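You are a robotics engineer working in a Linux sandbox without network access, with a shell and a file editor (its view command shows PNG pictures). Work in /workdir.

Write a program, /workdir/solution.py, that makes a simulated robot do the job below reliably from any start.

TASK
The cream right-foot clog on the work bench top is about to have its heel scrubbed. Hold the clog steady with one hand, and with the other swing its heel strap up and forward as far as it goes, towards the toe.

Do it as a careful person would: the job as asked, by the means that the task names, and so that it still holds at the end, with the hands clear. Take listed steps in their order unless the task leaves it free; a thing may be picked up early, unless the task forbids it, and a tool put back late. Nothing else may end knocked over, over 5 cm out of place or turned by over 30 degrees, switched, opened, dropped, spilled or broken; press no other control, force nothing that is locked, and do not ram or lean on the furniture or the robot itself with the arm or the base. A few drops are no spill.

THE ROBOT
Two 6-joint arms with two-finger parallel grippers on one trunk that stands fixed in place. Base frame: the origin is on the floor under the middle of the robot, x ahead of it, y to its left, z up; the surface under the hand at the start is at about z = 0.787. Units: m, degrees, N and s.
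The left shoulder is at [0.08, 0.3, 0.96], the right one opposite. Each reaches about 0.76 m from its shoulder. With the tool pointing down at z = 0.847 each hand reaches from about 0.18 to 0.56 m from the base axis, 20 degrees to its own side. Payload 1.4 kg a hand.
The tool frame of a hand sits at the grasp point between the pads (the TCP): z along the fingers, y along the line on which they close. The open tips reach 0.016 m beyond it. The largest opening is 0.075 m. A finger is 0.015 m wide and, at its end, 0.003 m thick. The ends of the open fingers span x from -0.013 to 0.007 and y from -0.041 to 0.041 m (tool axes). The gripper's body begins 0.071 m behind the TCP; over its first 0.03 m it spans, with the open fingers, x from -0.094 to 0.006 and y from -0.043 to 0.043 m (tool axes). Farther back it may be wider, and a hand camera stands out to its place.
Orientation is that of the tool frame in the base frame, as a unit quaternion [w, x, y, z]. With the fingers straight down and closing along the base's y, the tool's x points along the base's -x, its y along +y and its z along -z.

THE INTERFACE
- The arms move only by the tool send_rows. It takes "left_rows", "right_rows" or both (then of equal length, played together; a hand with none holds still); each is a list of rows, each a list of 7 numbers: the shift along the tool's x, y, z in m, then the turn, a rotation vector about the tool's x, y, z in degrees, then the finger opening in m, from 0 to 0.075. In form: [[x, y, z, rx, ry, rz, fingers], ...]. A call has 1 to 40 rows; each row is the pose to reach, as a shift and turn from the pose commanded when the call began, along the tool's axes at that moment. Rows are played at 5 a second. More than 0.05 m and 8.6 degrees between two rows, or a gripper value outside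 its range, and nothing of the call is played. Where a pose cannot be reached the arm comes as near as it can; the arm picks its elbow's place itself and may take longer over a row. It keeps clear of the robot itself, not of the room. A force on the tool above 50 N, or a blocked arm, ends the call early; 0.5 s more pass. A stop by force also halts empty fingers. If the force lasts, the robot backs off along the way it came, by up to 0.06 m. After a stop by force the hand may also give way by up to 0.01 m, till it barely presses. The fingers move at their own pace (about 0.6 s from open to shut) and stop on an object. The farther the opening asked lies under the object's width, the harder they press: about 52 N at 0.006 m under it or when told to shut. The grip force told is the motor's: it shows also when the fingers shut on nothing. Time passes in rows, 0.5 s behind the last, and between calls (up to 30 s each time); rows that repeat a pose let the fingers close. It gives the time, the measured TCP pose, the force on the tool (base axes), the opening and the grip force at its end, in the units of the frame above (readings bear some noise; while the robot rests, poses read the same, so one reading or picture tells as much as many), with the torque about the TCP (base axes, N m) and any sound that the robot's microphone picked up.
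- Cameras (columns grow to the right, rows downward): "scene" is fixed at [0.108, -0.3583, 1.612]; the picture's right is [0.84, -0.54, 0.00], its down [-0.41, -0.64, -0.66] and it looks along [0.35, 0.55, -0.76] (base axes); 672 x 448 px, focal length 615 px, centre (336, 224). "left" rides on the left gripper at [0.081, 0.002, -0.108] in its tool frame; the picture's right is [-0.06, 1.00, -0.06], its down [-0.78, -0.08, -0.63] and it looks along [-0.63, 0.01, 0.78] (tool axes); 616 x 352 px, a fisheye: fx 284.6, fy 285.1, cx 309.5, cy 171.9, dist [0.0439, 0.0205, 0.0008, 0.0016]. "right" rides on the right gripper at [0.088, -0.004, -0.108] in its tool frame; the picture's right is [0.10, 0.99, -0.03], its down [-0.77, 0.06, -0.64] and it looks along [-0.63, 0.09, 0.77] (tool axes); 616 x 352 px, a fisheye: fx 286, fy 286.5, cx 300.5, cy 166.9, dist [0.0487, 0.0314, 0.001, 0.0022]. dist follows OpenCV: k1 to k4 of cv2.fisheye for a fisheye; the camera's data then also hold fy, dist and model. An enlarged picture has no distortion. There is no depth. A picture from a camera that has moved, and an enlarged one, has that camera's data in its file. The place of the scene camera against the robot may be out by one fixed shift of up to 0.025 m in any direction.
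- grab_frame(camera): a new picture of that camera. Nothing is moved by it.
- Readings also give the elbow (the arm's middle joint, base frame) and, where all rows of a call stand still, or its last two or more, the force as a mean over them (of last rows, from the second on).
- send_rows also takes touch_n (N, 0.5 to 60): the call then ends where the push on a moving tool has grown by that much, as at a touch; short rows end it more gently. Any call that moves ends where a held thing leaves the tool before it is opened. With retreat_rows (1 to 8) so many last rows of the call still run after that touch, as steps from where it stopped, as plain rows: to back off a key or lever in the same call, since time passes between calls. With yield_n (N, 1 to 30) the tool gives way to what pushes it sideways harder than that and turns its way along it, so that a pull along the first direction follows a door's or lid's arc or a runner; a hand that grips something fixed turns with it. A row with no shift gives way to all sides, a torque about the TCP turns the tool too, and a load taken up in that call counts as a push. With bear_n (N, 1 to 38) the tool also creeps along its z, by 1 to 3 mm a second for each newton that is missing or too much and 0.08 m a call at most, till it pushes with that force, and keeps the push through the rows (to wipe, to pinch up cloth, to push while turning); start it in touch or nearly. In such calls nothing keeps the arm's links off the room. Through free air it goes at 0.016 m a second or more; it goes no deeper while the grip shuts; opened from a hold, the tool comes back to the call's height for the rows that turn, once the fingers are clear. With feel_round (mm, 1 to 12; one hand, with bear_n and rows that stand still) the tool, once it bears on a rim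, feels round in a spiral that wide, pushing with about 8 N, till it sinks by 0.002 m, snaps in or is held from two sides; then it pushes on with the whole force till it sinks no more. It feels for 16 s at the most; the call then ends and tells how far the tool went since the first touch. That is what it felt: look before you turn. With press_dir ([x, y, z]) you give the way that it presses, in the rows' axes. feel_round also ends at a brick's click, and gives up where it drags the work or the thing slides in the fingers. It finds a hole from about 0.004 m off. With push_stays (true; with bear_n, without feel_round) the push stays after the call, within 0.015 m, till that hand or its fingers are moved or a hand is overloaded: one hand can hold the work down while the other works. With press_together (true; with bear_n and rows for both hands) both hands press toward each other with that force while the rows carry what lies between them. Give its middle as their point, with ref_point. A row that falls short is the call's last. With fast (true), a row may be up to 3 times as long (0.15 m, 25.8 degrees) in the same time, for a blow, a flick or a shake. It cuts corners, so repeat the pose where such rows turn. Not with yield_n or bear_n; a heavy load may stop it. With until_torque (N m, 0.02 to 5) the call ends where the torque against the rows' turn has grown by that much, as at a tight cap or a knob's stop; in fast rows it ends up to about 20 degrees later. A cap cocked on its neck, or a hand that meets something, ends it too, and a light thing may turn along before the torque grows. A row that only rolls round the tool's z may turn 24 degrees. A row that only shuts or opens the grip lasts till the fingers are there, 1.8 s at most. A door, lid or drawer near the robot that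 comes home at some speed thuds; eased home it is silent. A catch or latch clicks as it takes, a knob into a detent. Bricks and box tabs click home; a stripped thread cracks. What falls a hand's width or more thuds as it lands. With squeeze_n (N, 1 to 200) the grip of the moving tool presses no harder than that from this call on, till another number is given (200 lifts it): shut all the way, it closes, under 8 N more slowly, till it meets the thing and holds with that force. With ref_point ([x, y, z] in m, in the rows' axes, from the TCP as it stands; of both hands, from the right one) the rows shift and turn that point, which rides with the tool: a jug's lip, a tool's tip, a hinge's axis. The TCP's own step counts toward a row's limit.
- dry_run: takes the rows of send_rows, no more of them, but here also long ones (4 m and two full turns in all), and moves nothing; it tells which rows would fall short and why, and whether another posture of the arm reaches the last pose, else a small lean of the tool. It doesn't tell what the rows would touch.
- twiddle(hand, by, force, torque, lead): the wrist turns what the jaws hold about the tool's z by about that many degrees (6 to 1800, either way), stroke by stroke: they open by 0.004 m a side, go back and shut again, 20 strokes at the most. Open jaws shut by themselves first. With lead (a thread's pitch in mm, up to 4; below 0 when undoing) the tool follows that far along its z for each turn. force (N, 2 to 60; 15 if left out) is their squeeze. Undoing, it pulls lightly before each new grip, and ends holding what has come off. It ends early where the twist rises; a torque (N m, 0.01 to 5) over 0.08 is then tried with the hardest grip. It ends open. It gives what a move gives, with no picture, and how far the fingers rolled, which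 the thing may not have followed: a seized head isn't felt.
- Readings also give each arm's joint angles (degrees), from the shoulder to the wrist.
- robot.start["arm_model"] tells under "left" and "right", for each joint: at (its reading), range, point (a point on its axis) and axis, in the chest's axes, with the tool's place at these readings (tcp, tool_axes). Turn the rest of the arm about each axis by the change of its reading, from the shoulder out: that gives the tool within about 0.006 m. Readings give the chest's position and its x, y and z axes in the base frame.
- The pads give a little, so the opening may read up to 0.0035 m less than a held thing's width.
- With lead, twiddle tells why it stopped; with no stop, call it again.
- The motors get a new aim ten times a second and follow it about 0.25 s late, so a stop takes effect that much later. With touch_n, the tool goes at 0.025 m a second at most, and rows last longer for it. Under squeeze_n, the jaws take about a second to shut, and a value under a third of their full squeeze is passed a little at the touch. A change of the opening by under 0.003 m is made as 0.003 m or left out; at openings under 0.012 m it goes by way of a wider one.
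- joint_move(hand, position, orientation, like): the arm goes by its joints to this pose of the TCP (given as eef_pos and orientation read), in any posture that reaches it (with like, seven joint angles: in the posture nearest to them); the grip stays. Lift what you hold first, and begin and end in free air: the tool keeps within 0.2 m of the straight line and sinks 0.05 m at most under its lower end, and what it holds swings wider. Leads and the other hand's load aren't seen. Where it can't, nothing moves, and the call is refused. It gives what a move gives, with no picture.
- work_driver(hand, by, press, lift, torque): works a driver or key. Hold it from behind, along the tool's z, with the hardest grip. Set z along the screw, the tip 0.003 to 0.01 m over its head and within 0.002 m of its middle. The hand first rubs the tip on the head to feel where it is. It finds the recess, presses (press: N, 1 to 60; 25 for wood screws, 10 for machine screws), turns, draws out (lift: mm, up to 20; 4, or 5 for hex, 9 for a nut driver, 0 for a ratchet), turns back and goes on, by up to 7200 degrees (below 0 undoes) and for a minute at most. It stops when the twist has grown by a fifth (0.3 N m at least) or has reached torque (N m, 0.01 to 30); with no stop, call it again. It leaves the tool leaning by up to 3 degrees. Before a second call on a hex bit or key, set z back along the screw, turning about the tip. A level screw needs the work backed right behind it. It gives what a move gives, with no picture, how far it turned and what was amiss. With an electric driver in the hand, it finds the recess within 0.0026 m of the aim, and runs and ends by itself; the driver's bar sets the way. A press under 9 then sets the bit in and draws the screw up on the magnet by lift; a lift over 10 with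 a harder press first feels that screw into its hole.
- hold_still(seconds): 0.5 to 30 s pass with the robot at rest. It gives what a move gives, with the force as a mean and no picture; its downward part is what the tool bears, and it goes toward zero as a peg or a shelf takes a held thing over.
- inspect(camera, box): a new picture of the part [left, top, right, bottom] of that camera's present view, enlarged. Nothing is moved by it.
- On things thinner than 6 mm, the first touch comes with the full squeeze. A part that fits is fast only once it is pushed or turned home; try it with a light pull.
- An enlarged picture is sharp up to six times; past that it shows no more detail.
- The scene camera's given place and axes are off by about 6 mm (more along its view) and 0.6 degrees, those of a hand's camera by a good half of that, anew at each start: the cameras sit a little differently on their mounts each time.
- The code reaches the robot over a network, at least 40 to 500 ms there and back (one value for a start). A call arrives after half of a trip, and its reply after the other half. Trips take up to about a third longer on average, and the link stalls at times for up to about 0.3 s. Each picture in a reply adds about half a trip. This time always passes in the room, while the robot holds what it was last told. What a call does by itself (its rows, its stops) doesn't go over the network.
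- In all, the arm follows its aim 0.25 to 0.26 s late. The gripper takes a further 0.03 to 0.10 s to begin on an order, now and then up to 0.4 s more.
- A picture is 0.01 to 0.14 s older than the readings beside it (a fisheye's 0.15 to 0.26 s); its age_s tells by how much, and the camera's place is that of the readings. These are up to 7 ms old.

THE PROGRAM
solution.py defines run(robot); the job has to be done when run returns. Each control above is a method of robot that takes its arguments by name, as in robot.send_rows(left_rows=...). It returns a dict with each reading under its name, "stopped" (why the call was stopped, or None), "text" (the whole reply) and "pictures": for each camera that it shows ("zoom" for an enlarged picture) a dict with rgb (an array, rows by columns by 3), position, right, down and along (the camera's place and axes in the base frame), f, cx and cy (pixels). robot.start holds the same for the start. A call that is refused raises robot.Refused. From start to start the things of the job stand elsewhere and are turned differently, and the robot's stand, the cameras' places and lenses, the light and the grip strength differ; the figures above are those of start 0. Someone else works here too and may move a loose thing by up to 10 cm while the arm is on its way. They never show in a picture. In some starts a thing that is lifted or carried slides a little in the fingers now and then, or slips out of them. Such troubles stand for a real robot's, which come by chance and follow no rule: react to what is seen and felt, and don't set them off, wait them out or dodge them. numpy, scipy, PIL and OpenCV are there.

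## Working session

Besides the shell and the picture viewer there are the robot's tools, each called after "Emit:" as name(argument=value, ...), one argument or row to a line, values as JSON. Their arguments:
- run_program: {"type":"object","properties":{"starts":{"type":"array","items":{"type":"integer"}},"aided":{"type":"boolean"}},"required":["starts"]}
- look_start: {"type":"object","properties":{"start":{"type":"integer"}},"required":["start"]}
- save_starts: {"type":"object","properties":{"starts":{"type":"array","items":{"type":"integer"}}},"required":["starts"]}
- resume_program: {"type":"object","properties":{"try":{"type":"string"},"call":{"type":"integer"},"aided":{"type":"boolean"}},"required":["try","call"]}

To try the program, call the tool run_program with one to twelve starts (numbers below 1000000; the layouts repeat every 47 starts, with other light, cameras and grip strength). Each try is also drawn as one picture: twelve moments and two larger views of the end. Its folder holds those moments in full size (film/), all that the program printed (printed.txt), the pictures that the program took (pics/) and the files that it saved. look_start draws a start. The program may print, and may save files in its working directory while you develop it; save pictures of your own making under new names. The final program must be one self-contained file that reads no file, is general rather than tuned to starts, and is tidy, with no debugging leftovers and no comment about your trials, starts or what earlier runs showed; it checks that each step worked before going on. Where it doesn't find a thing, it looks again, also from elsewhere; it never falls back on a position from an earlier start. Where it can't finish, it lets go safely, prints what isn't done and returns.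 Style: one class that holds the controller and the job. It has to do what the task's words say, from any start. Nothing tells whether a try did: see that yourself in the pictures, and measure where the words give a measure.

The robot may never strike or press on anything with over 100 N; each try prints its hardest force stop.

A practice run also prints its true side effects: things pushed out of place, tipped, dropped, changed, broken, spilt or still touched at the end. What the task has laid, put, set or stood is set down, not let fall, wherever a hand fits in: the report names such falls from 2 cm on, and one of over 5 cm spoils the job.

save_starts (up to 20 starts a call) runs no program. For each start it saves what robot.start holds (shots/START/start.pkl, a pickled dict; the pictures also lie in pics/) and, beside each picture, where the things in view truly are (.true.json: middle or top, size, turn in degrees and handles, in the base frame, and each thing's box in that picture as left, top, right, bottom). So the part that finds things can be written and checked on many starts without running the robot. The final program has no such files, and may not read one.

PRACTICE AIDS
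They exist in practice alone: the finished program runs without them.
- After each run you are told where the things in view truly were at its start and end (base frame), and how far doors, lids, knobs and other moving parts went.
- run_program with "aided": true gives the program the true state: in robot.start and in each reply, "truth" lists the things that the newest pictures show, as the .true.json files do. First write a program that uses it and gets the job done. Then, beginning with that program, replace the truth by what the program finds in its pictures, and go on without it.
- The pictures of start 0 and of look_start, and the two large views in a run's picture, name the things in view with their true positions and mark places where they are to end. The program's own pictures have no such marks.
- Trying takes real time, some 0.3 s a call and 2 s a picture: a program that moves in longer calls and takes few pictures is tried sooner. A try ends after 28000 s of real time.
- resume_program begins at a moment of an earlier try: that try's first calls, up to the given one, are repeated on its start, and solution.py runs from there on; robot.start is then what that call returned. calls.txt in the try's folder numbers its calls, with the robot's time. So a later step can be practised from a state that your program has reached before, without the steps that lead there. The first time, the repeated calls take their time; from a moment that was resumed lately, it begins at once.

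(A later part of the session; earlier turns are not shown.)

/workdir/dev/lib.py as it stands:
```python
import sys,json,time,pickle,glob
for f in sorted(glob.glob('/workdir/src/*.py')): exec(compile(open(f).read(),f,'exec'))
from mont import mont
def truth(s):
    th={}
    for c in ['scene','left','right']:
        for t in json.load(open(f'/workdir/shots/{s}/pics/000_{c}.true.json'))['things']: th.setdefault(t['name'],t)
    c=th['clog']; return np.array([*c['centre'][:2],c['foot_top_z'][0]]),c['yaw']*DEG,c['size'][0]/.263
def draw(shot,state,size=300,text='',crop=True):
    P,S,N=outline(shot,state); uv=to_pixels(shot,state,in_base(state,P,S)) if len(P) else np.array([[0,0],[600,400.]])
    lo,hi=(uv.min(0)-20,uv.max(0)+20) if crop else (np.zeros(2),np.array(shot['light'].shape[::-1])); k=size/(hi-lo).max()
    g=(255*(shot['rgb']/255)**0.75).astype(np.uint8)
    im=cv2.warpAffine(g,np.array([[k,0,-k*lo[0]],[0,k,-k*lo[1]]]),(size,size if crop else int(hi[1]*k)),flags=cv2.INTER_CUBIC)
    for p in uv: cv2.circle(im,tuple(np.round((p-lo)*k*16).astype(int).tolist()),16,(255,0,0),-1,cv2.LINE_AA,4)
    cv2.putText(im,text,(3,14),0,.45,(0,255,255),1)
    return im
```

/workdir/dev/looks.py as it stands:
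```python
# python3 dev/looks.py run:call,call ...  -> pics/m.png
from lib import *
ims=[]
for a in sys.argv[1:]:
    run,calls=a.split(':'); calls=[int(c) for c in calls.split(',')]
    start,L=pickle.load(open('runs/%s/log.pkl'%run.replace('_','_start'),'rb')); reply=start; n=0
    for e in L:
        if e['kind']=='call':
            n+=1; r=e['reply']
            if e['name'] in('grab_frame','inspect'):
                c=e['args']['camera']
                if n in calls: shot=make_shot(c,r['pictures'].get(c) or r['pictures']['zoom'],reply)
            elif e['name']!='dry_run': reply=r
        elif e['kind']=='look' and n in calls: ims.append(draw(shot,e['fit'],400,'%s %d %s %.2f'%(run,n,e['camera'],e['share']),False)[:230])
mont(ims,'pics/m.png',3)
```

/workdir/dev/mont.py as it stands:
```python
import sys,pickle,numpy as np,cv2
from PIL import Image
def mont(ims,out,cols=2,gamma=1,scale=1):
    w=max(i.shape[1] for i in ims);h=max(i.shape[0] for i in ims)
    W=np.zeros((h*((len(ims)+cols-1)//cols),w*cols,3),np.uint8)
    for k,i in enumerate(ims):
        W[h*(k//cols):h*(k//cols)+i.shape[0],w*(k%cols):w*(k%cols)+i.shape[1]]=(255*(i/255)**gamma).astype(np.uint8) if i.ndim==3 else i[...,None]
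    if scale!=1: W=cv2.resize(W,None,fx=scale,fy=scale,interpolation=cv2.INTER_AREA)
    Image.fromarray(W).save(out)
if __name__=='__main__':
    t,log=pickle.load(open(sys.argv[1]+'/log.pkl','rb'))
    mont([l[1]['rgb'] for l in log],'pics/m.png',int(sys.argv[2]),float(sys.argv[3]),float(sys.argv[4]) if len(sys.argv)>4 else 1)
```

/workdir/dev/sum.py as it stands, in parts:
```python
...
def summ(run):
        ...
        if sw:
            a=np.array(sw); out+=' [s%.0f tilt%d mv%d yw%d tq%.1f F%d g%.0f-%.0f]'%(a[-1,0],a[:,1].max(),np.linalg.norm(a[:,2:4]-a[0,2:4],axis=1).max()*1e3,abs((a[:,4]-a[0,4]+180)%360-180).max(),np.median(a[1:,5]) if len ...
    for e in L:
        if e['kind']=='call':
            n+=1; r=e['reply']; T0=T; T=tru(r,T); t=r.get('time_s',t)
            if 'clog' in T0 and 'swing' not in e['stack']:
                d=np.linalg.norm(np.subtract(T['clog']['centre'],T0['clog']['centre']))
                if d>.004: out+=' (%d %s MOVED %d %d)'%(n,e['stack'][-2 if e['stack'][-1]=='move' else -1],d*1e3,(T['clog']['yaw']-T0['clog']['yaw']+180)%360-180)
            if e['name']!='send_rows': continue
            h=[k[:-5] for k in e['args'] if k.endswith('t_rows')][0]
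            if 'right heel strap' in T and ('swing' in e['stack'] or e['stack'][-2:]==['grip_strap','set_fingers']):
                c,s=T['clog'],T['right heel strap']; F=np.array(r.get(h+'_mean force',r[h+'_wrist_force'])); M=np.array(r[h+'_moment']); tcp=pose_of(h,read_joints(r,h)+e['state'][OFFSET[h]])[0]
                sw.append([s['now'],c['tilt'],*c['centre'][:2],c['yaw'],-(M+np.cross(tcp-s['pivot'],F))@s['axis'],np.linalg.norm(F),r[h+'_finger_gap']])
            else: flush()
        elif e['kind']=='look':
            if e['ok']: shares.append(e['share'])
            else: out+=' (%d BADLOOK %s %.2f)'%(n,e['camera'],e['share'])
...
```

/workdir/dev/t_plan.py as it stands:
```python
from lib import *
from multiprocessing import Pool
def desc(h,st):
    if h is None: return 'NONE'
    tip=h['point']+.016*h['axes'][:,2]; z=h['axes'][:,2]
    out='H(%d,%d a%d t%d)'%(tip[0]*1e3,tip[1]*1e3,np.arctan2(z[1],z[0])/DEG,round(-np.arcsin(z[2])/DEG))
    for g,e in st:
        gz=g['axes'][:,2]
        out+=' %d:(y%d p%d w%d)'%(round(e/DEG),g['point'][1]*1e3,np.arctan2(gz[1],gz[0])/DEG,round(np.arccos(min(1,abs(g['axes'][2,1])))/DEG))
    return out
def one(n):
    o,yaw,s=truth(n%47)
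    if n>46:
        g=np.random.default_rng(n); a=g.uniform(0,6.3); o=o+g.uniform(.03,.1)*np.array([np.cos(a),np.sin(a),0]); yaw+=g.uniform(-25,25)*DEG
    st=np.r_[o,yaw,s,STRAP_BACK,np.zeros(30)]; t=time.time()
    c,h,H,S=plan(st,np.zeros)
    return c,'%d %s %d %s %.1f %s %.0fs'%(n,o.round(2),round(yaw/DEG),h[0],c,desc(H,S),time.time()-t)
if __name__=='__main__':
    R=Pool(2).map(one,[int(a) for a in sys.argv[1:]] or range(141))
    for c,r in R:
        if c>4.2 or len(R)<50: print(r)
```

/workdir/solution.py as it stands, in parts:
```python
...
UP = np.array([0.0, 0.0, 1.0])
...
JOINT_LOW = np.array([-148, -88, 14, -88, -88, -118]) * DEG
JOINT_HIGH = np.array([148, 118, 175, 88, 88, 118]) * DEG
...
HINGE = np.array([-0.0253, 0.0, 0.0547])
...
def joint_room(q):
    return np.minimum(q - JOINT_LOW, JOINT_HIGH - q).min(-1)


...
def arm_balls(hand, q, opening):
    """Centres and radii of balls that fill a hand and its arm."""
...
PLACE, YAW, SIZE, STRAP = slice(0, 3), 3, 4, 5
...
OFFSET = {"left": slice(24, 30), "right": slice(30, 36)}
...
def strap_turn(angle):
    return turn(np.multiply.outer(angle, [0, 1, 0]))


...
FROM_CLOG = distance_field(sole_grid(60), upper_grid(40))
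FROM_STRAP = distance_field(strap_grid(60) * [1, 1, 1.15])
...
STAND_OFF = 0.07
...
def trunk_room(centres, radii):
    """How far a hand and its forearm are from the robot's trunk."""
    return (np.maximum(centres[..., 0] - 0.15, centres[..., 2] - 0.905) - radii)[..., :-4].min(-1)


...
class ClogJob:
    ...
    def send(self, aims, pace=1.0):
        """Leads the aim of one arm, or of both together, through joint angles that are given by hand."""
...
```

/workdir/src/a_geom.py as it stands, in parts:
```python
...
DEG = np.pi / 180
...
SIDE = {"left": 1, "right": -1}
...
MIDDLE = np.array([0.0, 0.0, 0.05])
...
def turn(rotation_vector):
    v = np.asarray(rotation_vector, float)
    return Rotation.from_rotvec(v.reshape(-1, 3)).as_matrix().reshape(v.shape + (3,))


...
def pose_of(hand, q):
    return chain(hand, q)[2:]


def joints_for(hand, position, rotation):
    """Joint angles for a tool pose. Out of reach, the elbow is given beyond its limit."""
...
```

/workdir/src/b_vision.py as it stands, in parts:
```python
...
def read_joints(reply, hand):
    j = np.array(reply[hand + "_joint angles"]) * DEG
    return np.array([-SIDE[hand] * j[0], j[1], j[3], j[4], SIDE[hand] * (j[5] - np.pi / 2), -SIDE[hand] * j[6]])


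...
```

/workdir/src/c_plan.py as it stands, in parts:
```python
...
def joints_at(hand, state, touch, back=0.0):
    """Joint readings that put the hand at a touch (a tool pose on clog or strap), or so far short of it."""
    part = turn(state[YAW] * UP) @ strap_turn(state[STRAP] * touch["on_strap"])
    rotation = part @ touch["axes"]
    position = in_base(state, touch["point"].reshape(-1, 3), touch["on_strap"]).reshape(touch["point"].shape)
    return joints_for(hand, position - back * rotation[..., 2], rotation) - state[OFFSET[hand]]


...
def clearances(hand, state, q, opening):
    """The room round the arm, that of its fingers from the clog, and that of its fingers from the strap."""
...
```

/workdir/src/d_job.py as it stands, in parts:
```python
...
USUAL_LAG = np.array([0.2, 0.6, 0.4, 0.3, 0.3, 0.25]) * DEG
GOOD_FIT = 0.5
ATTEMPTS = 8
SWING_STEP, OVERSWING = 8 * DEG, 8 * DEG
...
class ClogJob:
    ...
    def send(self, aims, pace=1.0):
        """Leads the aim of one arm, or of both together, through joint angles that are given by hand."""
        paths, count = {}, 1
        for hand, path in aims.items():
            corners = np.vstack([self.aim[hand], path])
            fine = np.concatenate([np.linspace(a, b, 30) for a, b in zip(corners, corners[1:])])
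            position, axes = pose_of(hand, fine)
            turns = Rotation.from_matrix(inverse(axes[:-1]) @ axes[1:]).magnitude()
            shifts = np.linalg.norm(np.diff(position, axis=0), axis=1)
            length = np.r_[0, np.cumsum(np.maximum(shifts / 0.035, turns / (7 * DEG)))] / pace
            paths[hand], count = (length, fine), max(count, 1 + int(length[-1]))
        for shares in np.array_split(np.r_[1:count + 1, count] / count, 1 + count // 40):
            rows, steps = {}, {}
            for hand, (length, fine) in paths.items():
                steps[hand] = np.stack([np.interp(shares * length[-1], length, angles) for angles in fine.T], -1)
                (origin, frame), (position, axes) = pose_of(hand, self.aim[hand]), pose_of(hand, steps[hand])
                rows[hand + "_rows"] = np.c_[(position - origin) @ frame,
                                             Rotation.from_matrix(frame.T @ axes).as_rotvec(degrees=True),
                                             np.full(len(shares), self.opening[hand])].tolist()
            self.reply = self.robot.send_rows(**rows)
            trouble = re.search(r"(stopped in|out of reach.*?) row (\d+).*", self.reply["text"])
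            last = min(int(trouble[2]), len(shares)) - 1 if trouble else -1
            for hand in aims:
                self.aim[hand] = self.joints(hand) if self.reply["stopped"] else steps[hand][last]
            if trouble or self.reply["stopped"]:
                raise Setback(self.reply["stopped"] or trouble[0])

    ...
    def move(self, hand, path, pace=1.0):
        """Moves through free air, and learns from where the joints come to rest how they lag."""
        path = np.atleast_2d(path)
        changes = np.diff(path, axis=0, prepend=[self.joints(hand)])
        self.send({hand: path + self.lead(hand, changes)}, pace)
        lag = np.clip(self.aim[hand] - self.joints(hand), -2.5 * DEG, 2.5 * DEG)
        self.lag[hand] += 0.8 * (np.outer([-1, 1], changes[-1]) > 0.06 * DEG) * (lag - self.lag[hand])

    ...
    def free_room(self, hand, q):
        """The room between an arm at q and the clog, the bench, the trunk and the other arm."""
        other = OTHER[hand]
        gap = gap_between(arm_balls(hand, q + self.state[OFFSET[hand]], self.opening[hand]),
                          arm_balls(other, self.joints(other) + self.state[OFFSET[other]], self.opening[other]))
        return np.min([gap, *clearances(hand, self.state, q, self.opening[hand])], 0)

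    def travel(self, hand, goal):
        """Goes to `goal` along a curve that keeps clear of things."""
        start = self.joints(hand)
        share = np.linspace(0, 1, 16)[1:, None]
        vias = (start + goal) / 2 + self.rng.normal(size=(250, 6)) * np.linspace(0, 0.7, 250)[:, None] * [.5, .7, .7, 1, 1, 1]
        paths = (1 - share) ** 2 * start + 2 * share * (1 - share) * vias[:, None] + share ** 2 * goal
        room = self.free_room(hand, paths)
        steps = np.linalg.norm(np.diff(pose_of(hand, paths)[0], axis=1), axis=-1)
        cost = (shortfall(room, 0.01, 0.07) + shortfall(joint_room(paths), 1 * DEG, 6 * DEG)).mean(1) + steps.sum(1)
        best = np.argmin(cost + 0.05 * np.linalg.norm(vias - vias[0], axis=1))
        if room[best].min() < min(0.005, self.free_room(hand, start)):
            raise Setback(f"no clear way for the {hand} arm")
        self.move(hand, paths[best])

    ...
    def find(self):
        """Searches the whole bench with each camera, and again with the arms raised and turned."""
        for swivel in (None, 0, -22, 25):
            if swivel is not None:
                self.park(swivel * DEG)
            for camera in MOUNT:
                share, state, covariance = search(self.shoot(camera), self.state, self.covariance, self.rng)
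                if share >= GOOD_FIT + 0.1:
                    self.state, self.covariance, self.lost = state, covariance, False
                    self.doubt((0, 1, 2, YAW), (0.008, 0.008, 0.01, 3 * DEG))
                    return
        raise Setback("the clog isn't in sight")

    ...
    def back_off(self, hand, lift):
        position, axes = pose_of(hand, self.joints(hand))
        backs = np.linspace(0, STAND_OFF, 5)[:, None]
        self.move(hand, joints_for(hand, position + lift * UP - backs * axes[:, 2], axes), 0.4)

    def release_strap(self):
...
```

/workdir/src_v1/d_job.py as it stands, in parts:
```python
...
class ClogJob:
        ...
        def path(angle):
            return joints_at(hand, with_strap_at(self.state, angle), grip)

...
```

View /workdir/pics/m.png

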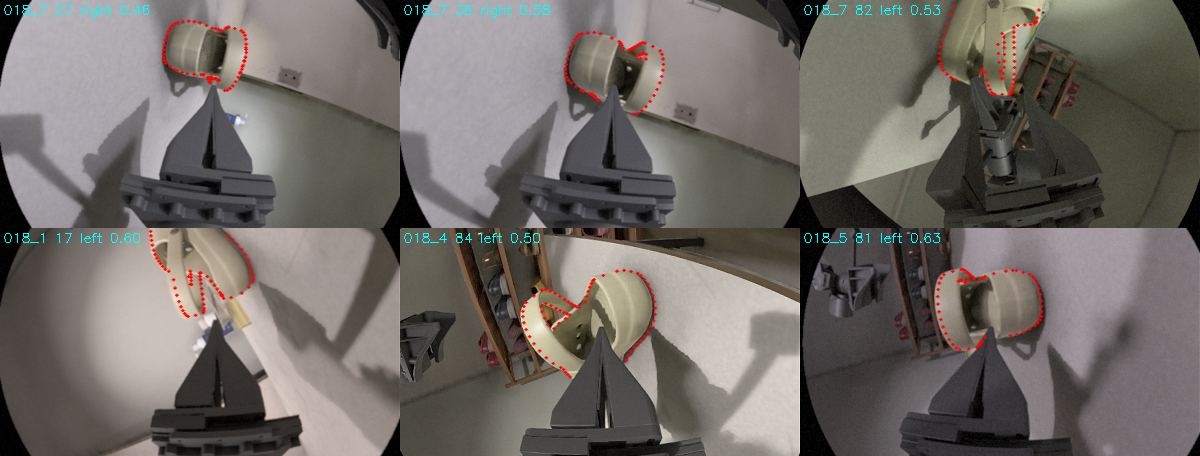

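```bash
cd /workdir; python3 dev/sum.py $(ls -dv runs/019_*); python3 dev/show.py 3 runs/019_start5 | grep -B4 -A1 SETB | cut -c1-110;  python3 dev/show.py 3 runs/019_start4 | grep -B4 -A1 SETB | cut -c1-110; python3 dev/show.py 1 runs/019_start2 runs/019_start0 | grep want | sed 's/ *want//; s/torque/T/; s/holder/h/; s/ now//' | tr '\n' '|'
```

```text
0: l 1.9 H(-110,7 a-5 t34) 65:(y-40 p83 w10) 135:(y-29 p74 w10) [s63 tilt0 mv4 yw2 tq1.4 F9 g20-20] [s135 tilt0 mv3 yw1 tq1.3 F12 g22-22] | fit0.62 T1.0 est134 true135 n71 99s
2: l 1.8 H(44,0 a160 t20) 135:(y27 p-79 w10) [s135 tilt2 mv3 yw3 tq0.5 F15 g22-22] | fit0.73 T1.1 est134 true135 n60 110s
4: l 2.8 H(-108,9 a-72 t18) 79:(y-42 p70 w30) 135:(y-31 p44 w10) [s72 tilt0 mv1 yw0 tq0.9 F7 g17-18] [s135 tilt1 mv0 yw0 tq1.1 F14 g22-23] <61 out of reach, approached as far as arm can: row 4 (row 4: jo> | fit0.64 T0.8 est135 true135 n69 121s
5: l 2.0 H(-111,4 a-20 t18) 64:(y-37 p49 w20) 135:(y-30 p54 w10) <19 no clear way for right arm> l 2.2 H(-112,0 a0 t18) 135:(y-30 p54 w20) [s135 tilt4 mv4 yw5 tq2.1 F18 g20-21] <64 out of reach, approached as far as arm can: row 3 (row 3: jo> | fit0.72 T2.5 est132 true135 n72 113s
18 l reach_in>move F [-3  0  2] g0.0   
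      want miss 1
19 l attempt>hold_down F [-1  0  5] g0.0   
      want rest [-2.  1. -4.]
      SETBACK no clear way for the right arm
20 l guarded>release_clog F [0 1 1] g0.0   
--
left_wrist_force: [0.5, -0.2, 3.7]
left_moment: [-0.04, -0.06, 0.0]
left_finger_gap: 0.0
left_grip_for
      SETBACK out of reach, approached as far as the arm can: row 3 (row 3: joint 4 at its end (1 is at the sh
65 l guarded>release_clog F [-1  1  2] g0.0 T(446 60 y-71 t0 s135)  
left_wrist_force: [-0.4, 0.0, 1.1]
left_moment: [-0.15, -0.08, 0.05]
left_finger_gap: 0.0
left_grip
      SETBACK out of reach, approached as far as the arm can: row 4 (row 4: joint 4 at its end (1 is at the sh
62 l guarded>release_clog F [ 0  0 -2] g0.0   
 miss 1| rest [ 2. -0. -5.]| miss 2| 22 23 T 0.5 h 16| 30 32 T 1.0 h 16| 37 38 T 0.8 h 15| 45 45 T 0.8 h 15| 52 53 T 0.8 h 16| 60 59 T 0.8 h 16| 67 66 T 0.9 h 15| 75 73 T 1.0 h 17| 82 80 T 1.1 h 18| 90 88 T 1.3 h 17| 97 96 T 1.5 h 18| 105 104 T 1.6 h 17| 112 112 T 1.6 h 17| 120 121 T 1.6 h 17| 127 129 T 1.5 h 17| 135 133 T 1.4 h 18| 143 135 T 1.5 h 18| miss 2| rest [-0. -2.  1.]| miss 1| 22 22 T 0.5 h 3| 29 26 T 1.0 h 3| 36 33 T 1.3 h 4| 43 41 T 1.5 h 4| 50 49 T 1.7 h 4| 57 57 T 1.8 h 5| 65 65 T 1.9 h 5| miss 2| 62 64 T 0.9 h 4| 69 73 T 1.8 h 5| 77 80 T 1.5 h 4| 84 87 T 1.3 h 4| 91 93 T 1.0 h 4| 99 100 T 0.9 h 4| 106 107 T 0.7 h 5| 113 115 T 0.6 h 5| 120 121 T 0.5 h 5| 128 129 T 0.4 h 5| 135 136 T 0.3 h 5| 143 140 T 0.3 h 5|
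```

```bash
cd /workdir && cat > dev/dbg.py <<'E'
from lib import *
np.set_printoptions(precision=3,suppress=True,linewidth=150)
def load(run):
    start,L=pickle.load(open('/workdir/runs/%s/log.pkl'%run.replace('_','_start'),'rb'))
    return start,L,[None]+[e for e in L if e['kind']=='call'],[e['text'] for e in L if e['kind']=='note' and e['text'][0]=='PLAN']
def jobat(run,n):
    start,L,C,P=load(run)
    class R: pass
    R.start=[c for c in C[1:n+1] if c['name']=='send_rows'][-1]['reply']
    j=ClogJob(R); j.state=C[n+1]['state'].copy(); j.covariance=C[n+1]['cov'].copy(); j.opening={h:R.start[h+'_finger_gap'] for h in SIDE}; j.aim=C[n+1]['aim']
    return j
def aims(e):
    out={}
    for h in SIDE:
        if h+'_rows' in e['args']:
            rows=np.array(e['args'][h+'_rows']); o,F=pose_of(h,e['aim'][h]); out[h]=joints_for(h,o+rows[:,:3]@F.T,F@turn(rows[:,3:6]*DEG))
    return out
E
cd dev && python3 - <<'E'
from dbg import *
for run,n in (('019_5',64),('019_4',61)):
    s,L,C,P=load(run); e=C[n]; print([l for l in e['reply']['text'].split('\n') if 'reach' in l][0][:12])
    for h,a in aims(e).items(): print(h,(e['aim'][h]/DEG).round(1),(a[-1]/DEG).round(1),(read_joints(C[n-1]['reply'],h)/DEG).round(1))
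print([j['range'] for j in s['arm_model']['left']['joints']] if 'joints' in s['arm_model']['left'] else s['arm_model']['left'])
j=jobat('019_5',19); s,L,C,P=load('019_5'); g=P[0][3][0][0]
for b in (0,.035,.07):
    q=joints_at('right',j.state,g,b); j.opening['right']=.042; print(j.free_room('right',q),clearances('right',j.state,q,.042))
E
```

```text
right hand o
right [ 24.5  54.1 126.9 -85.8  34.3  62.1] [ 17.1  50.2 140.9 -96.4  42.8  61.5] [ 24.8  53.8 126.8 -86.6  34.9  62.3]
right hand o
right [ -7.   57.1  70.4  77.7  54.8 -63.2] [-13.9  63.5  51.   99.4  51.  -74.2] [ -6.9  57.2  70.2  78.6  54.6 -63.9]
{'at': [48.85, 26.28, 0.0, 73.03, 80.39, 89.97, 48.52], 'range': [[-148.0, 173.0], [-88.0, 118.0], [0.0, 0.0], [2.0, 175.0], [-88.0, 88.0], [2.0, 178.0], [-118.0, 118.0]], 'point': [[0.06, 0.3, -0.0409], [0.0731, 0.2849, 0.0], [0.0731, 0.2849, 0.0], [0.1501, 0.1969, 0.2367], [0.3155, 0.0075, 0.2563], [0.3418, -0.0225, 0.1825], [0.3159, 0.0071, 0.147]], 'axis': [[0.0, 0.0, -1.0], [0.753, 0.658, 0.0], [0.0, 0.0, 0.0], [0.753, 0.658, 0.0], [0.753, 0.658, 0.0], [0.658, -0.753, 0.0052], [-0.003, 0.0043, 1.0]], 'slides': [False, False, False, False, False, False, False], 'tcp': [0.2723, 0.0068, 0.0159], 'tool_axes': [[-1.0, 0.0059, -0.003], [0.0059, 1.0, -0.0043], [0.003, -0.0043, -1.0]]}
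0.00975618796835279 (np.float64(0.042309922090494924), np.float64(0.010170241647365701), np.float64(0.00975618796835279))
0.01689560805962126 (np.float64(0.01689560805962126), np.float64(0.042514846494228764), np.float64(0.016978403642044042))
0.003163423636702127 (np.float64(0.003163423636702127), np.float64(0.07684362405892355), np.float64(0.04768853077320152))
```

```bash
cd /workdir && python3 - <<'E'
s=open('src/d_job.py').read()
s=s.replace("corners = np.vstack([self.aim[hand], path])","corners = np.vstack([self.aim[hand], np.clip(path, JOINT_LOW, JOINT_HIGH)])")
s=s.replace("if room[best].min() < min(0.005, self.free_room(hand, start)):","if room[best].min() < min(0.007, self.free_room(hand, start), room[best, -1]) - 0.002:")
s=s.replace('''        backs = np.linspace(0, STAND_OFF, 5)[:, None]
        self.move(hand, joints_for(hand, position + lift * UP - backs * axes[:, 2], axes), 0.4)
''','''        path = joints_for(hand, position + lift * UP - np.outer(np.linspace(0, STAND_OFF, 8), axes[:, 2]), axes)
        free = (joint_room(path) > 1 * DEG) & (trunk_room(*arm_balls(hand, path, 0)) > 0)
        self.move(hand, path[:max(4, np.cumprod(free).sum())], 0.4)
''')
s=s.replace("GOOD_FIT = 0.5\n","GOOD_FIT = 0.45\n").replace("GOOD_FIT + 0.1","GOOD_FIT + 0.2")
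open('src/d_job.py','w').write(s)
E
cat src/*.py dev/wrap.py > solution.py
```

```text
(no output)
```

Emit:
run_program(
  starts=[1,3,7,8,9,10,11,12,13,14,15,17],
  aided=true,
)

```text
start 1: the program ran to its end; ended at 104 s after 69 calls; force stops 0; side effects: none; picture: runs/020_start1/film.png
truly, at the start (base frame, m): clog middle [0.756, -0.116, 0.778], turned -71.0 degrees; right heel strap middle [0.73, -0.047, 0.803], turned to 22.0 degrees (shut 8.0, open 135.0); polish drawer middle [0.573, -0.221, 0.623], slid to 0.0 (shut 0.0, open 0.318)
truly, at the end (base frame, m): clog middle [0.756, -0.117, 0.778], turned -71.0 degrees; right heel strap middle [0.76, -0.134, 0.822], turned to 135.0 degrees (shut 8.0, open 135.0)
truly, parts that move: right heel strap turns from 8 (shut) to 135 (open) degrees: 22 at the start, 21.7 to 135 on the way, 135 at the end; polish drawer slides from 0 (shut) to 318 (open) mm: 0 at the start, 0 to 0 on the way, 0 at the end; brush drawer slides from 0 (shut) to 318 (open) mm: 0 at the start, 0 to 0 on the way, 0 at the end; flip lid turns from 0 (shut) to 175 (open) degrees: 172 at the start, 172 to 172 on the way, 172 at the end
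The heel strap is right forward.

start 3: the program ran to its end; ended at 391 s after 212 calls; force stops 1, the hardest at 50 N; side effects: clog was pushed out of place; picture: runs/020_start3/film.png
truly, at the start (base frame, m): clog middle [0.456, -0.203, 0.67], turned 100.0 degrees; right heel strap middle [0.471, -0.275, 0.695], turned to 22.0 degrees (shut 8.0, open 135.0)
truly, at the end (base frame, m): clog middle [0.534, -0.189, 0.67], turned 70.0 degrees; right heel strap middle [0.512, -0.258, 0.697], turned to 23.2 degrees (shut 8.0, open 135.0)
truly, parts that move: right heel strap turns from 8 (shut) to 135 (open) degrees: 22 at the start, 22 to 23.2 on the way, 23.2 at the end; polish drawer slides from 0 (shut) to 314 (open) mm: 0 at the start, 0 to 0 on the way, 0 at the end
Setback: the clog isn't seen where it was
Setback: the strap doesn't follow
Setback: the clog isn't seen where it was
Setback: the clog isn't held steady
Setback: stopped in row 6 (left hand): the force on the tool passed its limit at 50 N (the readings are from after the stop); the commanded pose is now the measured one
Setback: the clog isn't held steady
Setback: the clog isn't held steady
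Setback: the clog isn't held steady
Not done: the heel strap isn't seen to be right forward.

start 7: the program ran to its end; ended at 159 s after 96 calls; force stops 0; side effects: none; picture: runs/020_start7/film.png
truly, at the start (base frame, m): clog middle [0.616, 0.131, 0.741], turned 22.0 degrees; right heel strap middle [0.541, 0.099, 0.769], turned to 22.0 degrees (shut 8.0, open 135.0)
truly, at the end (base frame, m): clog middle [0.621, 0.136, 0.741], turned 26.0 degrees; right heel strap middle [0.634, 0.141, 0.793], turned to 129.6 degrees (shut 8.0, open 135.0)
truly, parts that move: right heel strap turns from 8 (shut) to 135 (open) degrees: 22 at the start, 22 to 129.6 on the way, 129.6 at the end; brush drawer slides from 0 (shut) to 350 (open) mm: 0 at the start, 0 to 0 on the way, 0 at the end; polish drawer slides from 0 (shut) to 350 (open) mm: 0 at the start, 0 to 0 on the way, 0 at the end
Setback: the clog isn't seen where it was
The heel strap is right forward.

start 8: the program ran to its end; ended at 182 s after 89 calls; force stops 0; side effects: none; picture: runs/020_start8/film.png
truly, at the start (base frame, m): clog middle [0.665, 0.152, 0.693], turned 99.0 degrees; right heel strap middle [0.678, 0.08, 0.718], turned to 22.0 degrees (shut 8.0, open 135.0); polish drawer middle [0.594, -0.11, 0.552], slid to 0.0 (shut 0.0, open 0.313)
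truly, at the end (base frame, m): clog middle [0.667, 0.152, 0.693], turned 99.0 degrees; right heel strap middle [0.666, 0.169, 0.737], turned to 135.0 degrees (shut 8.0, open 135.0)
truly, parts that move: right heel strap turns from 8 (shut) to 135 (open) degrees: 22 at the start, 22 to 135 on the way, 135 at the end; polish drawer slides from 0 (shut) to 313 (open) mm: 0 at the start, 0 to 0 on the way, 0 at the end; brush drawer slides from 0 (shut) to 313 (open) mm: 0 at the start, 0 to 0 on the way, 0 at the end; flip lid turns from 0 (shut) to 175 (open) degrees: 172 at the start, 172 to 172 on the way, 172 at the end
The heel strap is right forward.

start 9: the program ran to its end; ended at 114 s after 75 calls; force stops 0; side effects: none; picture: runs/020_start9/film.png
truly, at the start (base frame, m): clog middle [0.495, -0.006, 0.823], turned 0.0 degrees; right heel strap middle [0.413, -0.008, 0.851], turned to 22.0 degrees (shut 8.0, open 135.0)
truly, at the end (base frame, m): clog middle [0.499, -0.015, 0.823], turned -4.0 degrees; right heel strap middle [0.517, -0.018, 0.872], turned to 135.0 degrees (shut 8.0, open 135.0)
truly, parts that move: right heel strap turns from 8 (shut) to 135 (open) degrees: 22 at the start, 22 to 135 on the way, 135 at the end; polish drawer slides from 0 (shut) to 353 (open) mm: 0 at the start, 0 to 0 on the way, 0 at the end
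The heel strap is right forward.

start 10: the program ran to its end; ended at 108 s after 73 calls; force stops 0; side effects: none; picture: runs/020_start10/film.png
truly, at the start (base frame, m): clog middle [0.442, -0.086, 0.752], turned -166.0 degrees; right heel strap middle [0.514, -0.066, 0.778], turned to 22.0 degrees (shut 8.0, open 135.0)
truly, at the end (base frame, m): clog middle [0.444, -0.082, 0.752], turned -163.0 degrees; right heel strap middle [0.427, -0.085, 0.796], turned to 135.0 degrees (shut 8.0, open 135.0)
truly, parts that move: right heel strap turns from 8 (shut) to 135 (open) degrees: 22 at the start, 21.3 to 135 on the way, 135 at the end; brush drawer slides from 0 (shut) to 318 (open) mm: 0 at the start, 0 to 0 on the way, 0 at the end; polish drawer slides from 0 (shut) to 318 (open) mm: 0 at the start, 0 to 0 on the way, 0 at the end
The heel strap is right forward.

start 11: the program ran to its end; ended at 262 s after 134 calls; force stops 0; side effects: none; picture: runs/020_start11/film.png
truly, at the start (base frame, m): clog middle [0.538, 0.054, 0.713], turned -173.0 degrees; right heel strap middle [0.613, 0.066, 0.739], turned to 22.0 degrees (shut 8.0, open 135.0); brush drawer middle [0.497, 0.388, 0.568], slid to 0.0565 (shut 0.0, open 0.325)
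truly, at the end (base frame, m): clog middle [0.551, 0.058, 0.713], turned -175.0 degrees; right heel strap middle [0.534, 0.058, 0.758], turned to 135.0 degrees (shut 8.0, open 135.0)
truly, parts that move: right heel strap turns from 8 (shut) to 135 (open) degrees: 22 at the start, 21.9 to 135 on the way, 135 at the end; brush drawer slides from 0 (shut) to 325 (open) mm: 56.5 at the start, 56.5 to 56.5 on the way, 56.5 at the end; polish drawer slides from 0 (shut) to 325 (open) mm: 0 at the start, 0 to 0 on the way, 0 at the end
Setback: the left hand doesn't get to its place
The heel strap is right forward.

start 12: the program ran to its end; ended at 84 s after 55 calls; force stops 0; side effects: none; picture: runs/020_start12/film.png
truly, at the start (base frame, m): clog middle [0.461, 0.111, 0.808], turned 138.0 degrees; right heel strap middle [0.523, 0.058, 0.836], turned to 22.0 degrees (shut 8.0, open 135.0)
truly, at the end (base frame, m): clog middle [0.462, 0.111, 0.808], turned 138.0 degrees; right heel strap middle [0.449, 0.124, 0.856], turned to 135.0 degrees (shut 8.0, open 135.0)
truly, parts that move: right heel strap turns from 8 (shut) to 135 (open) degrees: 22 at the start, 21.1 to 135 on the way, 135 at the end; brush drawer slides from 0 (shut) to 350 (open) mm: 0 at the start, 0 to 0 on the way, 0 at the end; polish drawer slides from 0 (shut) to 350 (open) mm: 0 at the start, 0 to 0 on the way, 0 at the end
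The heel strap is right forward.

start 13: the program ran to its end; ended at 119 s after 75 calls; force stops 0; side effects: none; picture: runs/020_start13/film.png
truly, at the start (base frame, m): clog middle [0.613, 0.154, 0.773], turned 146.0 degrees; right heel strap middle [0.676, 0.114, 0.799], turned to 22.0 degrees (shut 8.0, open 135.0); brush drawer middle [0.548, 0.308, 0.618], slid to 0.0 (shut 0.0, open 0.321)
truly, at the end (base frame, m): clog middle [0.615, 0.153, 0.773], turned 147.0 degrees; right heel strap middle [0.602, 0.164, 0.818], turned to 135.0 degrees (shut 8.0, open 135.0)
truly, parts that move: right heel strap turns from 8 (shut) to 135 (open) degrees: 22 at the start, 18.5 to 135 on the way, 135 at the end; brush drawer slides from 0 (shut) to 321 (open) mm: 0 at the start, 0 to 0 on the way, 0 at the end; polish drawer slides from 0 (shut) to 321 (open) mm: 0 at the start, 0 to 0 on the way, 0 at the end; flip lid turns from 0 (shut) to 175 (open) degrees: 172 at the start, 172 to 172 on the way, 172 at the end
The heel strap is right forward.

start 14: the program ran to its end; ended at 114 s after 71 calls; force stops 0; side effects: none; picture: runs/020_start14/film.png
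truly, at the start (base frame, m): clog middle [0.362, -0.111, 0.847], turned 137.0 degrees; right heel strap middle [0.425, -0.166, 0.876], turned to 22.0 degrees (shut 8.0, open 135.0)
truly, at the end (base frame, m): clog middle [0.368, -0.113, 0.847], turned 140.0 degrees; right heel strap middle [0.355, -0.099, 0.897], turned to 135.0 degrees (shut 8.0, open 135.0)
truly, parts that move: right heel strap turns from 8 (shut) to 135 (open) degrees: 22 at the start, 22 to 135 on the way, 135 at the end; polish drawer slides from 0 (shut) to 358 (open) mm: 0 at the start, 0 to 0 on the way, 0 at the end
The heel strap is right forward.

start 15: the program ran to its end; ended at 172 s after 98 calls; force stops 0; side effects: clog was pushed out of place; picture: runs/020_start15/film.png
truly, at the start (base frame, m): clog middle [0.432, 0.257, 0.773], turned -15.0 degrees; right heel strap middle [0.36, 0.275, 0.799], turned to 22.0 degrees (shut 8.0, open 135.0); polish drawer middle [0.528, -0.17, 0.618], slid to 0.0 (shut 0.0, open 0.321)
truly, at the end (base frame, m): clog middle [0.431, 0.17, 0.773], turned -44.0 degrees; right heel strap middle [0.442, 0.157, 0.818], turned to 135.0 degrees (shut 8.0, open 135.0)
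truly, parts that move: right heel strap turns from 8 (shut) to 135 (open) degrees: 22 at the start, 20.5 to 135 on the way, 135 at the end; polish drawer slides from 0 (shut) to 321 (open) mm: 0 at the start, 0 to 0 on the way, 0 at the end; brush drawer slides from 0 (shut) to 321 (open) mm: 0 at the start, 0 to 0 on the way, 0 at the end
Setback: the clog isn't seen where it was
The heel strap is right forward.

start 17: the program ran to its end; ended at 146 s after 76 calls; force stops 0; side effects: none; picture: runs/020_start17/film.png
truly, at the start (base frame, m): clog middle [0.472, -0.096, 0.671], turned -106.0 degrees; right heel strap middle [0.49, -0.025, 0.696], turned to 22.0 degrees (shut 8.0, open 135.0)
truly, at the end (base frame, m): clog middle [0.486, -0.037, 0.671], turned -105.0 degrees; right heel strap middle [0.48, -0.053, 0.715], turned to 135.0 degrees (shut 8.0, open 135.0)
truly, parts that move: right heel strap turns from 8 (shut) to 135 (open) degrees: 22 at the start, 15.5 to 135 on the way, 135 at the end; polish drawer slides from 0 (shut) to 315 (open) mm: 0 at the start, 0 to 0 on the way, 0 at the end; brush drawer slides from 0 (shut) to 315 (open) mm: 0 at the start, 0 to 0 on the way, 0 at the end
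Setback: the clog isn't seen where it was
The heel strap is right forward.
```

```bash
cd /workdir && python3 dev/sum.py $(ls -dv runs/020_*)
```

```text
1: l 3.1 H(-113,0 a35 t18) 65:(y-40 p84 w30) 135:(y-29 p64 w10) [s63 tilt1 mv3 yw2 tq0.4 F7 g16-16] [s135 tilt1 mv4 yw2 tq0.4 F9 g20-20] | fit0.53 T0.5 est136 true135 n69 104s
3: (5 BADLOOK left 0.38) <5 clog isn't seen where it was> l 3.1 H(44,0 a160 t20) 135:(y21 p-44 w0) [s22 tilt3 mv4 yw3 tq1.1 F10 g20-20] <37 strap doesn't follow> (46 travel MOVED 94 -33) (47 BADLOOK right 0.12) <47 clog isn't seen where it was> (48 BADLOOK search scene 0.45) l 4.6 H(4,0 a-140 t20) 80:(y31 p-19 w0) [s23 tilt5 mv16 yw6 tq0.1 F8 g19-19] <74 clog isn't held steady> (76 set_fingers MOVED 8 -2) l 3.4 H(4,0 a-140 t20) 80:(y37 p-24 w10) [s23 tilt3 mv4 yw1 tq0.1 F2 g19-19] <105 stopped in row 6 (left hand): | fit0.55 T1.2 est23 true23 n212 390s
7: r 1.6 H(-111,-4 a20 t26) 66:(y38 p-77 w10) 135:(y28 p-69 w10) [s58 tilt0 mv2 yw1 tq1.9 F11 g20-21] (41 BADLOOK left 0.42) <41 clog isn't seen where it was> r 1.0 H(-112,3 a14 t26) 135:(y28 p-69 w10) [s129 tilt3 mv4 yw3 tq1.9 F16 g22-23] | fit0.46 T1.9 est131 true130 n96 158s
8: l 2.4 H(4,0 a-140 t50) 80:(y33 p-84 w0) [s76 tilt0 mv0 yw1 tq1.1 F22 g19-19] r 1.3 H(-112,4 a-55 t18) 135:(y20 p-54 w0) [s135 tilt1 mv1 yw1 tq1.1 F15 g20-20] | fit0.58 T0.9 est133 true135 n89 181s
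9: l 1.9 H(-112,0 a0 t34) 66:(y-42 p82 w10) 135:(y-29 p74 w10) [s64 tilt1 mv1 yw0 tq1.6 F10 g20-20] [s135 tilt1 mv2 yw1 tq1.5 F14 g22-22] (66 back_off MOVED 9 -5) | fit0.51 T1.2 est134 true135 n75 114s
10: r 3.1 H(44,0 a-160 t35) 107:(y-36 p79 w0) 135:(y-31 p44 w20) [s102 tilt0 mv1 yw1 tq0.8 F15 g19-20] [s135 tilt2 mv1 yw1 tq0.7 F18 g19-19] | fit0.69 T0.3 est134 true135 n73 107s
11: r 3.9 H(35,0 a180 t20) 93:(y-40 p83 w20) 135:(y-34 p70 w10) <28 left hand doesn't get to its place> r 4.4 H(20,0 a160 t65) 80:(y-35 p90 w10) [s82 tilt0 mv5 yw0 tq0.7 F12 g20-20] r 2.3 H(52,0 a180 t50) 108:(y-41 p63 w0) 135:(y-34 p80 w10) [s109 tilt0 mv1 yw0 tq0.3 F8 g19-19] [s135 tilt1 mv1 yw1 tq0.4 F13 g20-20] | fit0.65 T0.6 est133 true135 n134 261s
12: l 1.4 H(35,0 a180 t20) 135:(y29 p-59 w10) [s135 tilt0 mv1 yw0 tq0.5 F22 g22-22] | fit0.83 T0.7 est134 true135 n55 84s
13: l 3.2 H(36,0 a160 t20) 65:(y37 p-87 w10) 135:(y27 p-79 w10) [s67 tilt0 mv0 yw0 tq0.5 F15 g19-19] [s135 tilt0 mv1 yw0 tq0.3 F20 g20-20] | fit0.79 T0.5 est134 true135 n75 119s
14: l 2.9 H(36,0 a140 t20) 121:(y35 p-54 w10) 135:(y20 p-55 w10) [s113 tilt2 mv3 yw3 tq1.9 F15 g21-22] (43 set_fingers MOVED 4 0) [s135 tilt0 mv1 yw1 tq1.7 F15 g22-23] | fit0.76 T2.5 est136 true135 n71 114s
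15: l 2.6 H(-112,4 a-55 t26) 65:(y-40 p83 w20) 135:(y-29 p64 w10) (8 travel MOVED 87 -31) (9 BADLOOK right 0.17) <9 clog isn't seen where it was> r 2.5 H(20,0 a140 t65) 80:(y32 p-24 w0) [s79 tilt0 mv1 yw0 tq0.0 F10 g19-19] l 1.1 H(-112,-3 a-14 t26) 135:(y-29 p64 w10) [s135 tilt2 mv3 yw2 tq0.2 F6 g20-20] | fit0.69 T0.7 est135 true135 n98 172s
17: l 2.7 H(-112,3 a15 t18) 78:(y-40 p83 w10) 135:(y-22 p39 w10) (8 travel MOVED 60 -1) (9 BADLOOK right 0.26) <9 clog isn't seen where it was> r 3.1 H(36,0 a-160 t20) 107:(y-38 p39 w10) 135:(y-29 p65 w20) [s108 tilt0 mv0 yw0 tq0.3 F11 g19-19] [s135 tilt2 mv2 yw2 tq0.4 F21 g18-19] | fit0.69 T0.3 est136 true135 n76 145s
```

```bash
cd /workdir/dev && cat > knock.py <<'E'
from dbg import *
for a in sys.argv[1:]:
    run,n=a.split(':'); n=int(n)
    s,L,C,P=load(run); e=C[n]; j=jobat(run,n-1)
    for h,q in aims(e).items():
        cl=np.array(clearances(h,j.state,q,e['args'][h+'_rows'][0][6]))
        print(a,h,len(q),'room/clog/strap',cl.min(1),cl.argmin(1),'tcp dist',np.linalg.norm(pose_of(h,q)[0]-j.state[:3]-MIDDLE,axis=1).min().round(3), e['reply']['text'].count('sound'))
E
python3 knock.py 020_15:8 020_17:8 020_3:46 018_3:9 018_10:30 018_0:52 018_5:8 018_6:8; cat ../runs/020_start15/calls.txt | sed -n 5,12p | cut -c1-150; ls ../runs/020_start15/film
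```

```text
020_15:8 left 8 room/clog/strap [0.013 0.056 0.042] [6 6 6] tcp dist 0.167 0
020_17:8 left 9 room/clog/strap [0.031 0.057 0.048] [7 7 6] tcp dist 0.167 0
020_3:46 right 11 room/clog/strap [0.073 0.078 0.054] [0 0 0] tcp dist 0.169 0
018_3:9 left 20 room/clog/strap [0.029 0.043 0.062] [ 4 18  0] tcp dist 0.116 0
018_10:30 left 14 room/clog/strap [0.051 0.069 0.054] [0 0 0] tcp dist 0.163 0
018_0:52 left 19 room/clog/strap [0.034 0.064 0.046] [0 0 0] tcp dist 0.18 0
018_5:8 left 11 room/clog/strap [0.05  0.056 0.049] [9 9 9] tcp dist 0.191 0
018_6:8 left 18 room/clog/strap [0.058 0.053 0.045] [16 14 15] tcp dist 0.182 0
5 11.1 s grab_frame
6 15.7 s send_rows
7 16.0 s grab_frame
8 20.4 s send_rows
9 20.7 s grab_frame
10 21.4 s grab_frame
11 26.5 s send_rows
12 26.8 s grab_frame
00_0s.png
01_11s.png
02_26s.png
03_42s.png
04_56s.png
05_68s.png
06_88s.png
07_101s.png
08_114s.png
09_130s.png
10_154s.png
11_172s.png
```

View /workdir/runs/020_start15/film.png

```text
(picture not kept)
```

```bash
cd /workdir/dev && python3 - <<'E'
from dbg import *
s,L,C,P=load('020_15'); e=C[8]; j=jobat('020_15',7); q=aims(e)['left']
c,r=arm_balls('left',q+j.state[OFFSET['left']],0); st=j.state
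local=(c-st[PLACE])@turn(st[YAW]*UP)/st[SIZE]
d=np.minimum(FROM_CLOG(local),FROM_STRAP((local-HINGE)@strap_turn(st[STRAP])))*st[SIZE]-r
print('to clog',d.min(1),'trunk',trunk_room(c,r)); print((q/DEG).round())
code='''
def run(robot):
    j=ClogJob(robot); path=np.array(%r); j.aim['left']=np.array(%r); j.opening['left']=0.0; prev=j.aim['left']
    for q in path[:-1]:
        for k in (.5,1):
            j.send({'left':prev+k*(q-prev)},0.5)
            t={x['name']:x for x in j.reply['truth']}; print(t['clog']['centre'],t['clog']['yaw'],j.reply['left_wrist_force'])
        prev=q
    j.send({'left':path[::-1]})
'''%(q.tolist(),e['aim']['left'].tolist())
open('/workdir/dev/e11.py','w').write(code)
E
cd /workdir; cat src/*.py dev/e11.py > solution.py
```

```text
to clog [0.06  0.06  0.06  0.057 0.048 0.045 0.042 0.042] trunk [0.105 0.097 0.083 0.067 0.048 0.03  0.013 0.013]
[[ 40.  38.  94.  78. -37. -10.]
 [ 39.  40.  94.  78. -37.  -3.]
 [ 40.  43.  94.  76. -38.   5.]
 [ 41.  46.  96.  73. -41.  13.]
 [ 43.  49.  98.  70. -45.  20.]
 [ 46.  51. 101.  67. -49.  26.]
 [ 48.  53. 105.  63. -54.  31.]
 [ 48.  53. 105.  63. -54.  31.]]
```

Emit:
resume_program(
  try="020_start15",
  call=7,
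  aided=true,
)

```text
start 15: the program ran to its end; ended at 36 s after 15 calls; force stops 0; side effects: none; picture: runs/021_start15/film.png
truly, at the start (base frame, m): clog middle [0.432, 0.257, 0.773], turned -15.0 degrees; right heel strap middle [0.36, 0.275, 0.799], turned to 22.0 degrees (shut 8.0, open 135.0); polish drawer middle [0.528, -0.17, 0.618], slid to 0.0 (shut 0.0, open 0.321)
truly, at the end (base frame, m): clog middle [0.428, 0.17, 0.773], turned -46.0 degrees; right heel strap middle [0.375, 0.222, 0.799], turned to 22.0 degrees (shut 8.0, open 135.0); brush drawer middle [0.537, 0.351, 0.618], slid to 0.0 (shut 0.0, open 0.321); polish drawer middle [0.528, -0.17, 0.618], slid to 0.0 (shut 0.0, open 0.321)
truly, parts that move: right heel strap turns from 8 (shut) to 135 (open) degrees: 22 at the start, 22 to 22 on the way, 22 at the end; polish drawer slides from 0 (shut) to 321 (open) mm: 0 at the start, 0 to 0 on the way, 0 at the end; brush drawer slides from 0 (shut) to 321 (open) mm: 0 at the start, 0 to 0 on the way, 0 at the end
[0.432, 0.257, 0.773] -15.0 [-1.3, -1.6, 0.6]
[0.432, 0.257, 0.773] -15.0 [-3.0, -2.0, 0.7]
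[0.432, 0.257, 0.773] -15.0 [-0.4, -1.4, 0.9]
[0.432, 0.257, 0.773] -15.0 [-4.6, -4.1, 0.1]
[0.432, 0.257, 0.773] -15.0 [0.4, -0.5, 0.9]
[0.432, 0.257, 0.773] -15.0 [0.8, 1.3, 0.8]
[0.432, 0.257, 0.773] -15.0 [0.5, -0.6, 0.2]
[0.432, 0.257, 0.773] -15.0 [-0.9, -2.2, 0.8]
[0.428, 0.17, 0.773] -46.0 [-0.8, -0.6, 1.3]
[0.428, 0.17, 0.773] -46.0 [0.4, -0.7, 1.6]
[0.428, 0.17, 0.773] -46.0 [0.0, -0.7, 1.6]
[0.428, 0.17, 0.773] -46.0 [0.0, -0.6, 1.3]
[0.428, 0.17, 0.773] -46.0 [-0.9, -1.3, 1.2]
[0.428, 0.17, 0.773] -46.0 [0.4, -0.8, 1.2]
```

```bash
cd /workdir/dev && cat > nudge.py <<'E'
from dbg import *
for run in sys.argv[1:]:
    s,L,C,P=load(run); T=[]
    for e in [dict(reply=s,stack=[])]+C[1:]:
        t={x['name']:x for x in e['reply'].get('truth',[])}
        if 'clog' in t: T.append([*t['clog']['centre'][:2],t['clog']['yaw'],'travel' in e['stack']]); size=t['clog']['size']
    T=np.array(T); T[:,2]=np.degrees(np.unwrap(np.radians(T[:,2]))); d=np.diff(T,axis=0); k=np.argmax(np.linalg.norm(d[:,:2],axis=1)*T[1:,3])
    print(run,'nudge',d[k,:3],'total',(T[-1]-T[0])[:3],'mine',(T[-1]-T[0]-d[k])[:3],size[0])
E
python3 nudge.py 018_0 018_5 018_6 020_17 018_3 018_10 020_3 020_15
```

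```text
018_0 nudge [ -0.002  -0.079 -18.   ] total [ -0.018  -0.102 -12.   ] mine [-0.016 -0.023  6.   ] 0.263
018_5 nudge [ 0.061 -0.036  5.   ] total [ 0.062 -0.031  3.   ] mine [ 0.001  0.005 -2.   ] 0.26
018_6 nudge [0.007 0.055 4.   ] total [0.007 0.053 3.   ] mine [ 0.    -0.002 -1.   ] 0.257
020_17 nudge [ 0.016  0.058 -1.   ] total [0.014 0.059 1.   ] mine [-0.002  0.001  2.   ] 0.231
018_3 nudge [-0.08   0.011 30.   ] total [-0.069 -0.011 27.   ] mine [ 0.011 -0.022 -3.   ] 0.231
018_10 nudge [ -0.011   0.08  -17.   ] total [  0.      0.073 -23.   ] mine [ 0.011 -0.007 -6.   ] 0.234
020_3 nudge [  0.09  -0.03 -33.  ] total [  0.078   0.014 -30.   ] mine [-0.012  0.044  3.   ] 0.231
020_15 nudge [ -0.004  -0.087 -31.   ] total [ -0.001  -0.087 -29.   ] mine [0.003 0.    2.   ] 0.235
```

```bash
cd /workdir; python3 dev/show.py 2 runs/020_start15 | grep -E "hold_down|release|set_fingers" | cut -c1-80; printf 'def run(robot):\n    robot.hold_still(seconds=0.5)\n' > solution.py
```

```text
27 r attempt>hold_down F [ 0 -2 12] g0.0   
36 l grip_strap>set_fingers F [0 2 0] g18.9 T(428 170 y-46 t0 s20)  
46 l attempt>release_strap F [3 2 2] g18.7 T(428 171 y-46 t0 s80)  
47 l release_strap>set_fingers F [1 0 2] g41.8   
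50 r guarded>release_clog F [3 3 3] g0.0   
67 l attempt>hold_down F [-3  0  9] g0.0 T(428 170 y-47 t0 s80)  
77 r grip_strap>set_fingers F [1 3 0] g19.9 T(428 170 y-47 t0 s77)  
87 r attempt>release_strap F [ 0 -2  1] g19.9   
88 r release_strap>set_fingers F [-1 -1  1] g42.0   
91 l guarded>release_clog F [ 2  0 -2] g0.0 T(431 170 y-44 t0 s135)  
```

```bash
cd /workdir; cat solution.py
```

```text
def run(robot):
    robot.hold_still(seconds=0.5)
```

Emit:
resume_program(
  try="020_start15",
  call=28,
  aided=true,
)

```text
start 15: the program ran to its end; ended at 57 s after 1 calls; force stops 0; side effects: clog was pushed out of place; clog is still touched; picture: runs/022_start15/film.png
truly, at the start (base frame, m): clog middle [0.432, 0.257, 0.773], turned -15.0 degrees; right heel strap middle [0.36, 0.275, 0.799], turned to 22.0 degrees (shut 8.0, open 135.0); polish drawer middle [0.528, -0.17, 0.618], slid to 0.0 (shut 0.0, open 0.321)
truly, at the end (base frame, m): clog middle [0.428, 0.17, 0.773], turned -46.0 degrees; right heel strap middle [0.375, 0.222, 0.799], turned to 21.9 degrees (shut 8.0, open 135.0)
truly, parts that move: right heel strap turns from 8 (shut) to 135 (open) degrees: 22 at the start, 21.9 to 22 on the way, 21.9 at the end; polish drawer slides from 0 (shut) to 321 (open) mm: 0 at the start, 0 to 0 on the way, 0 at the end
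```

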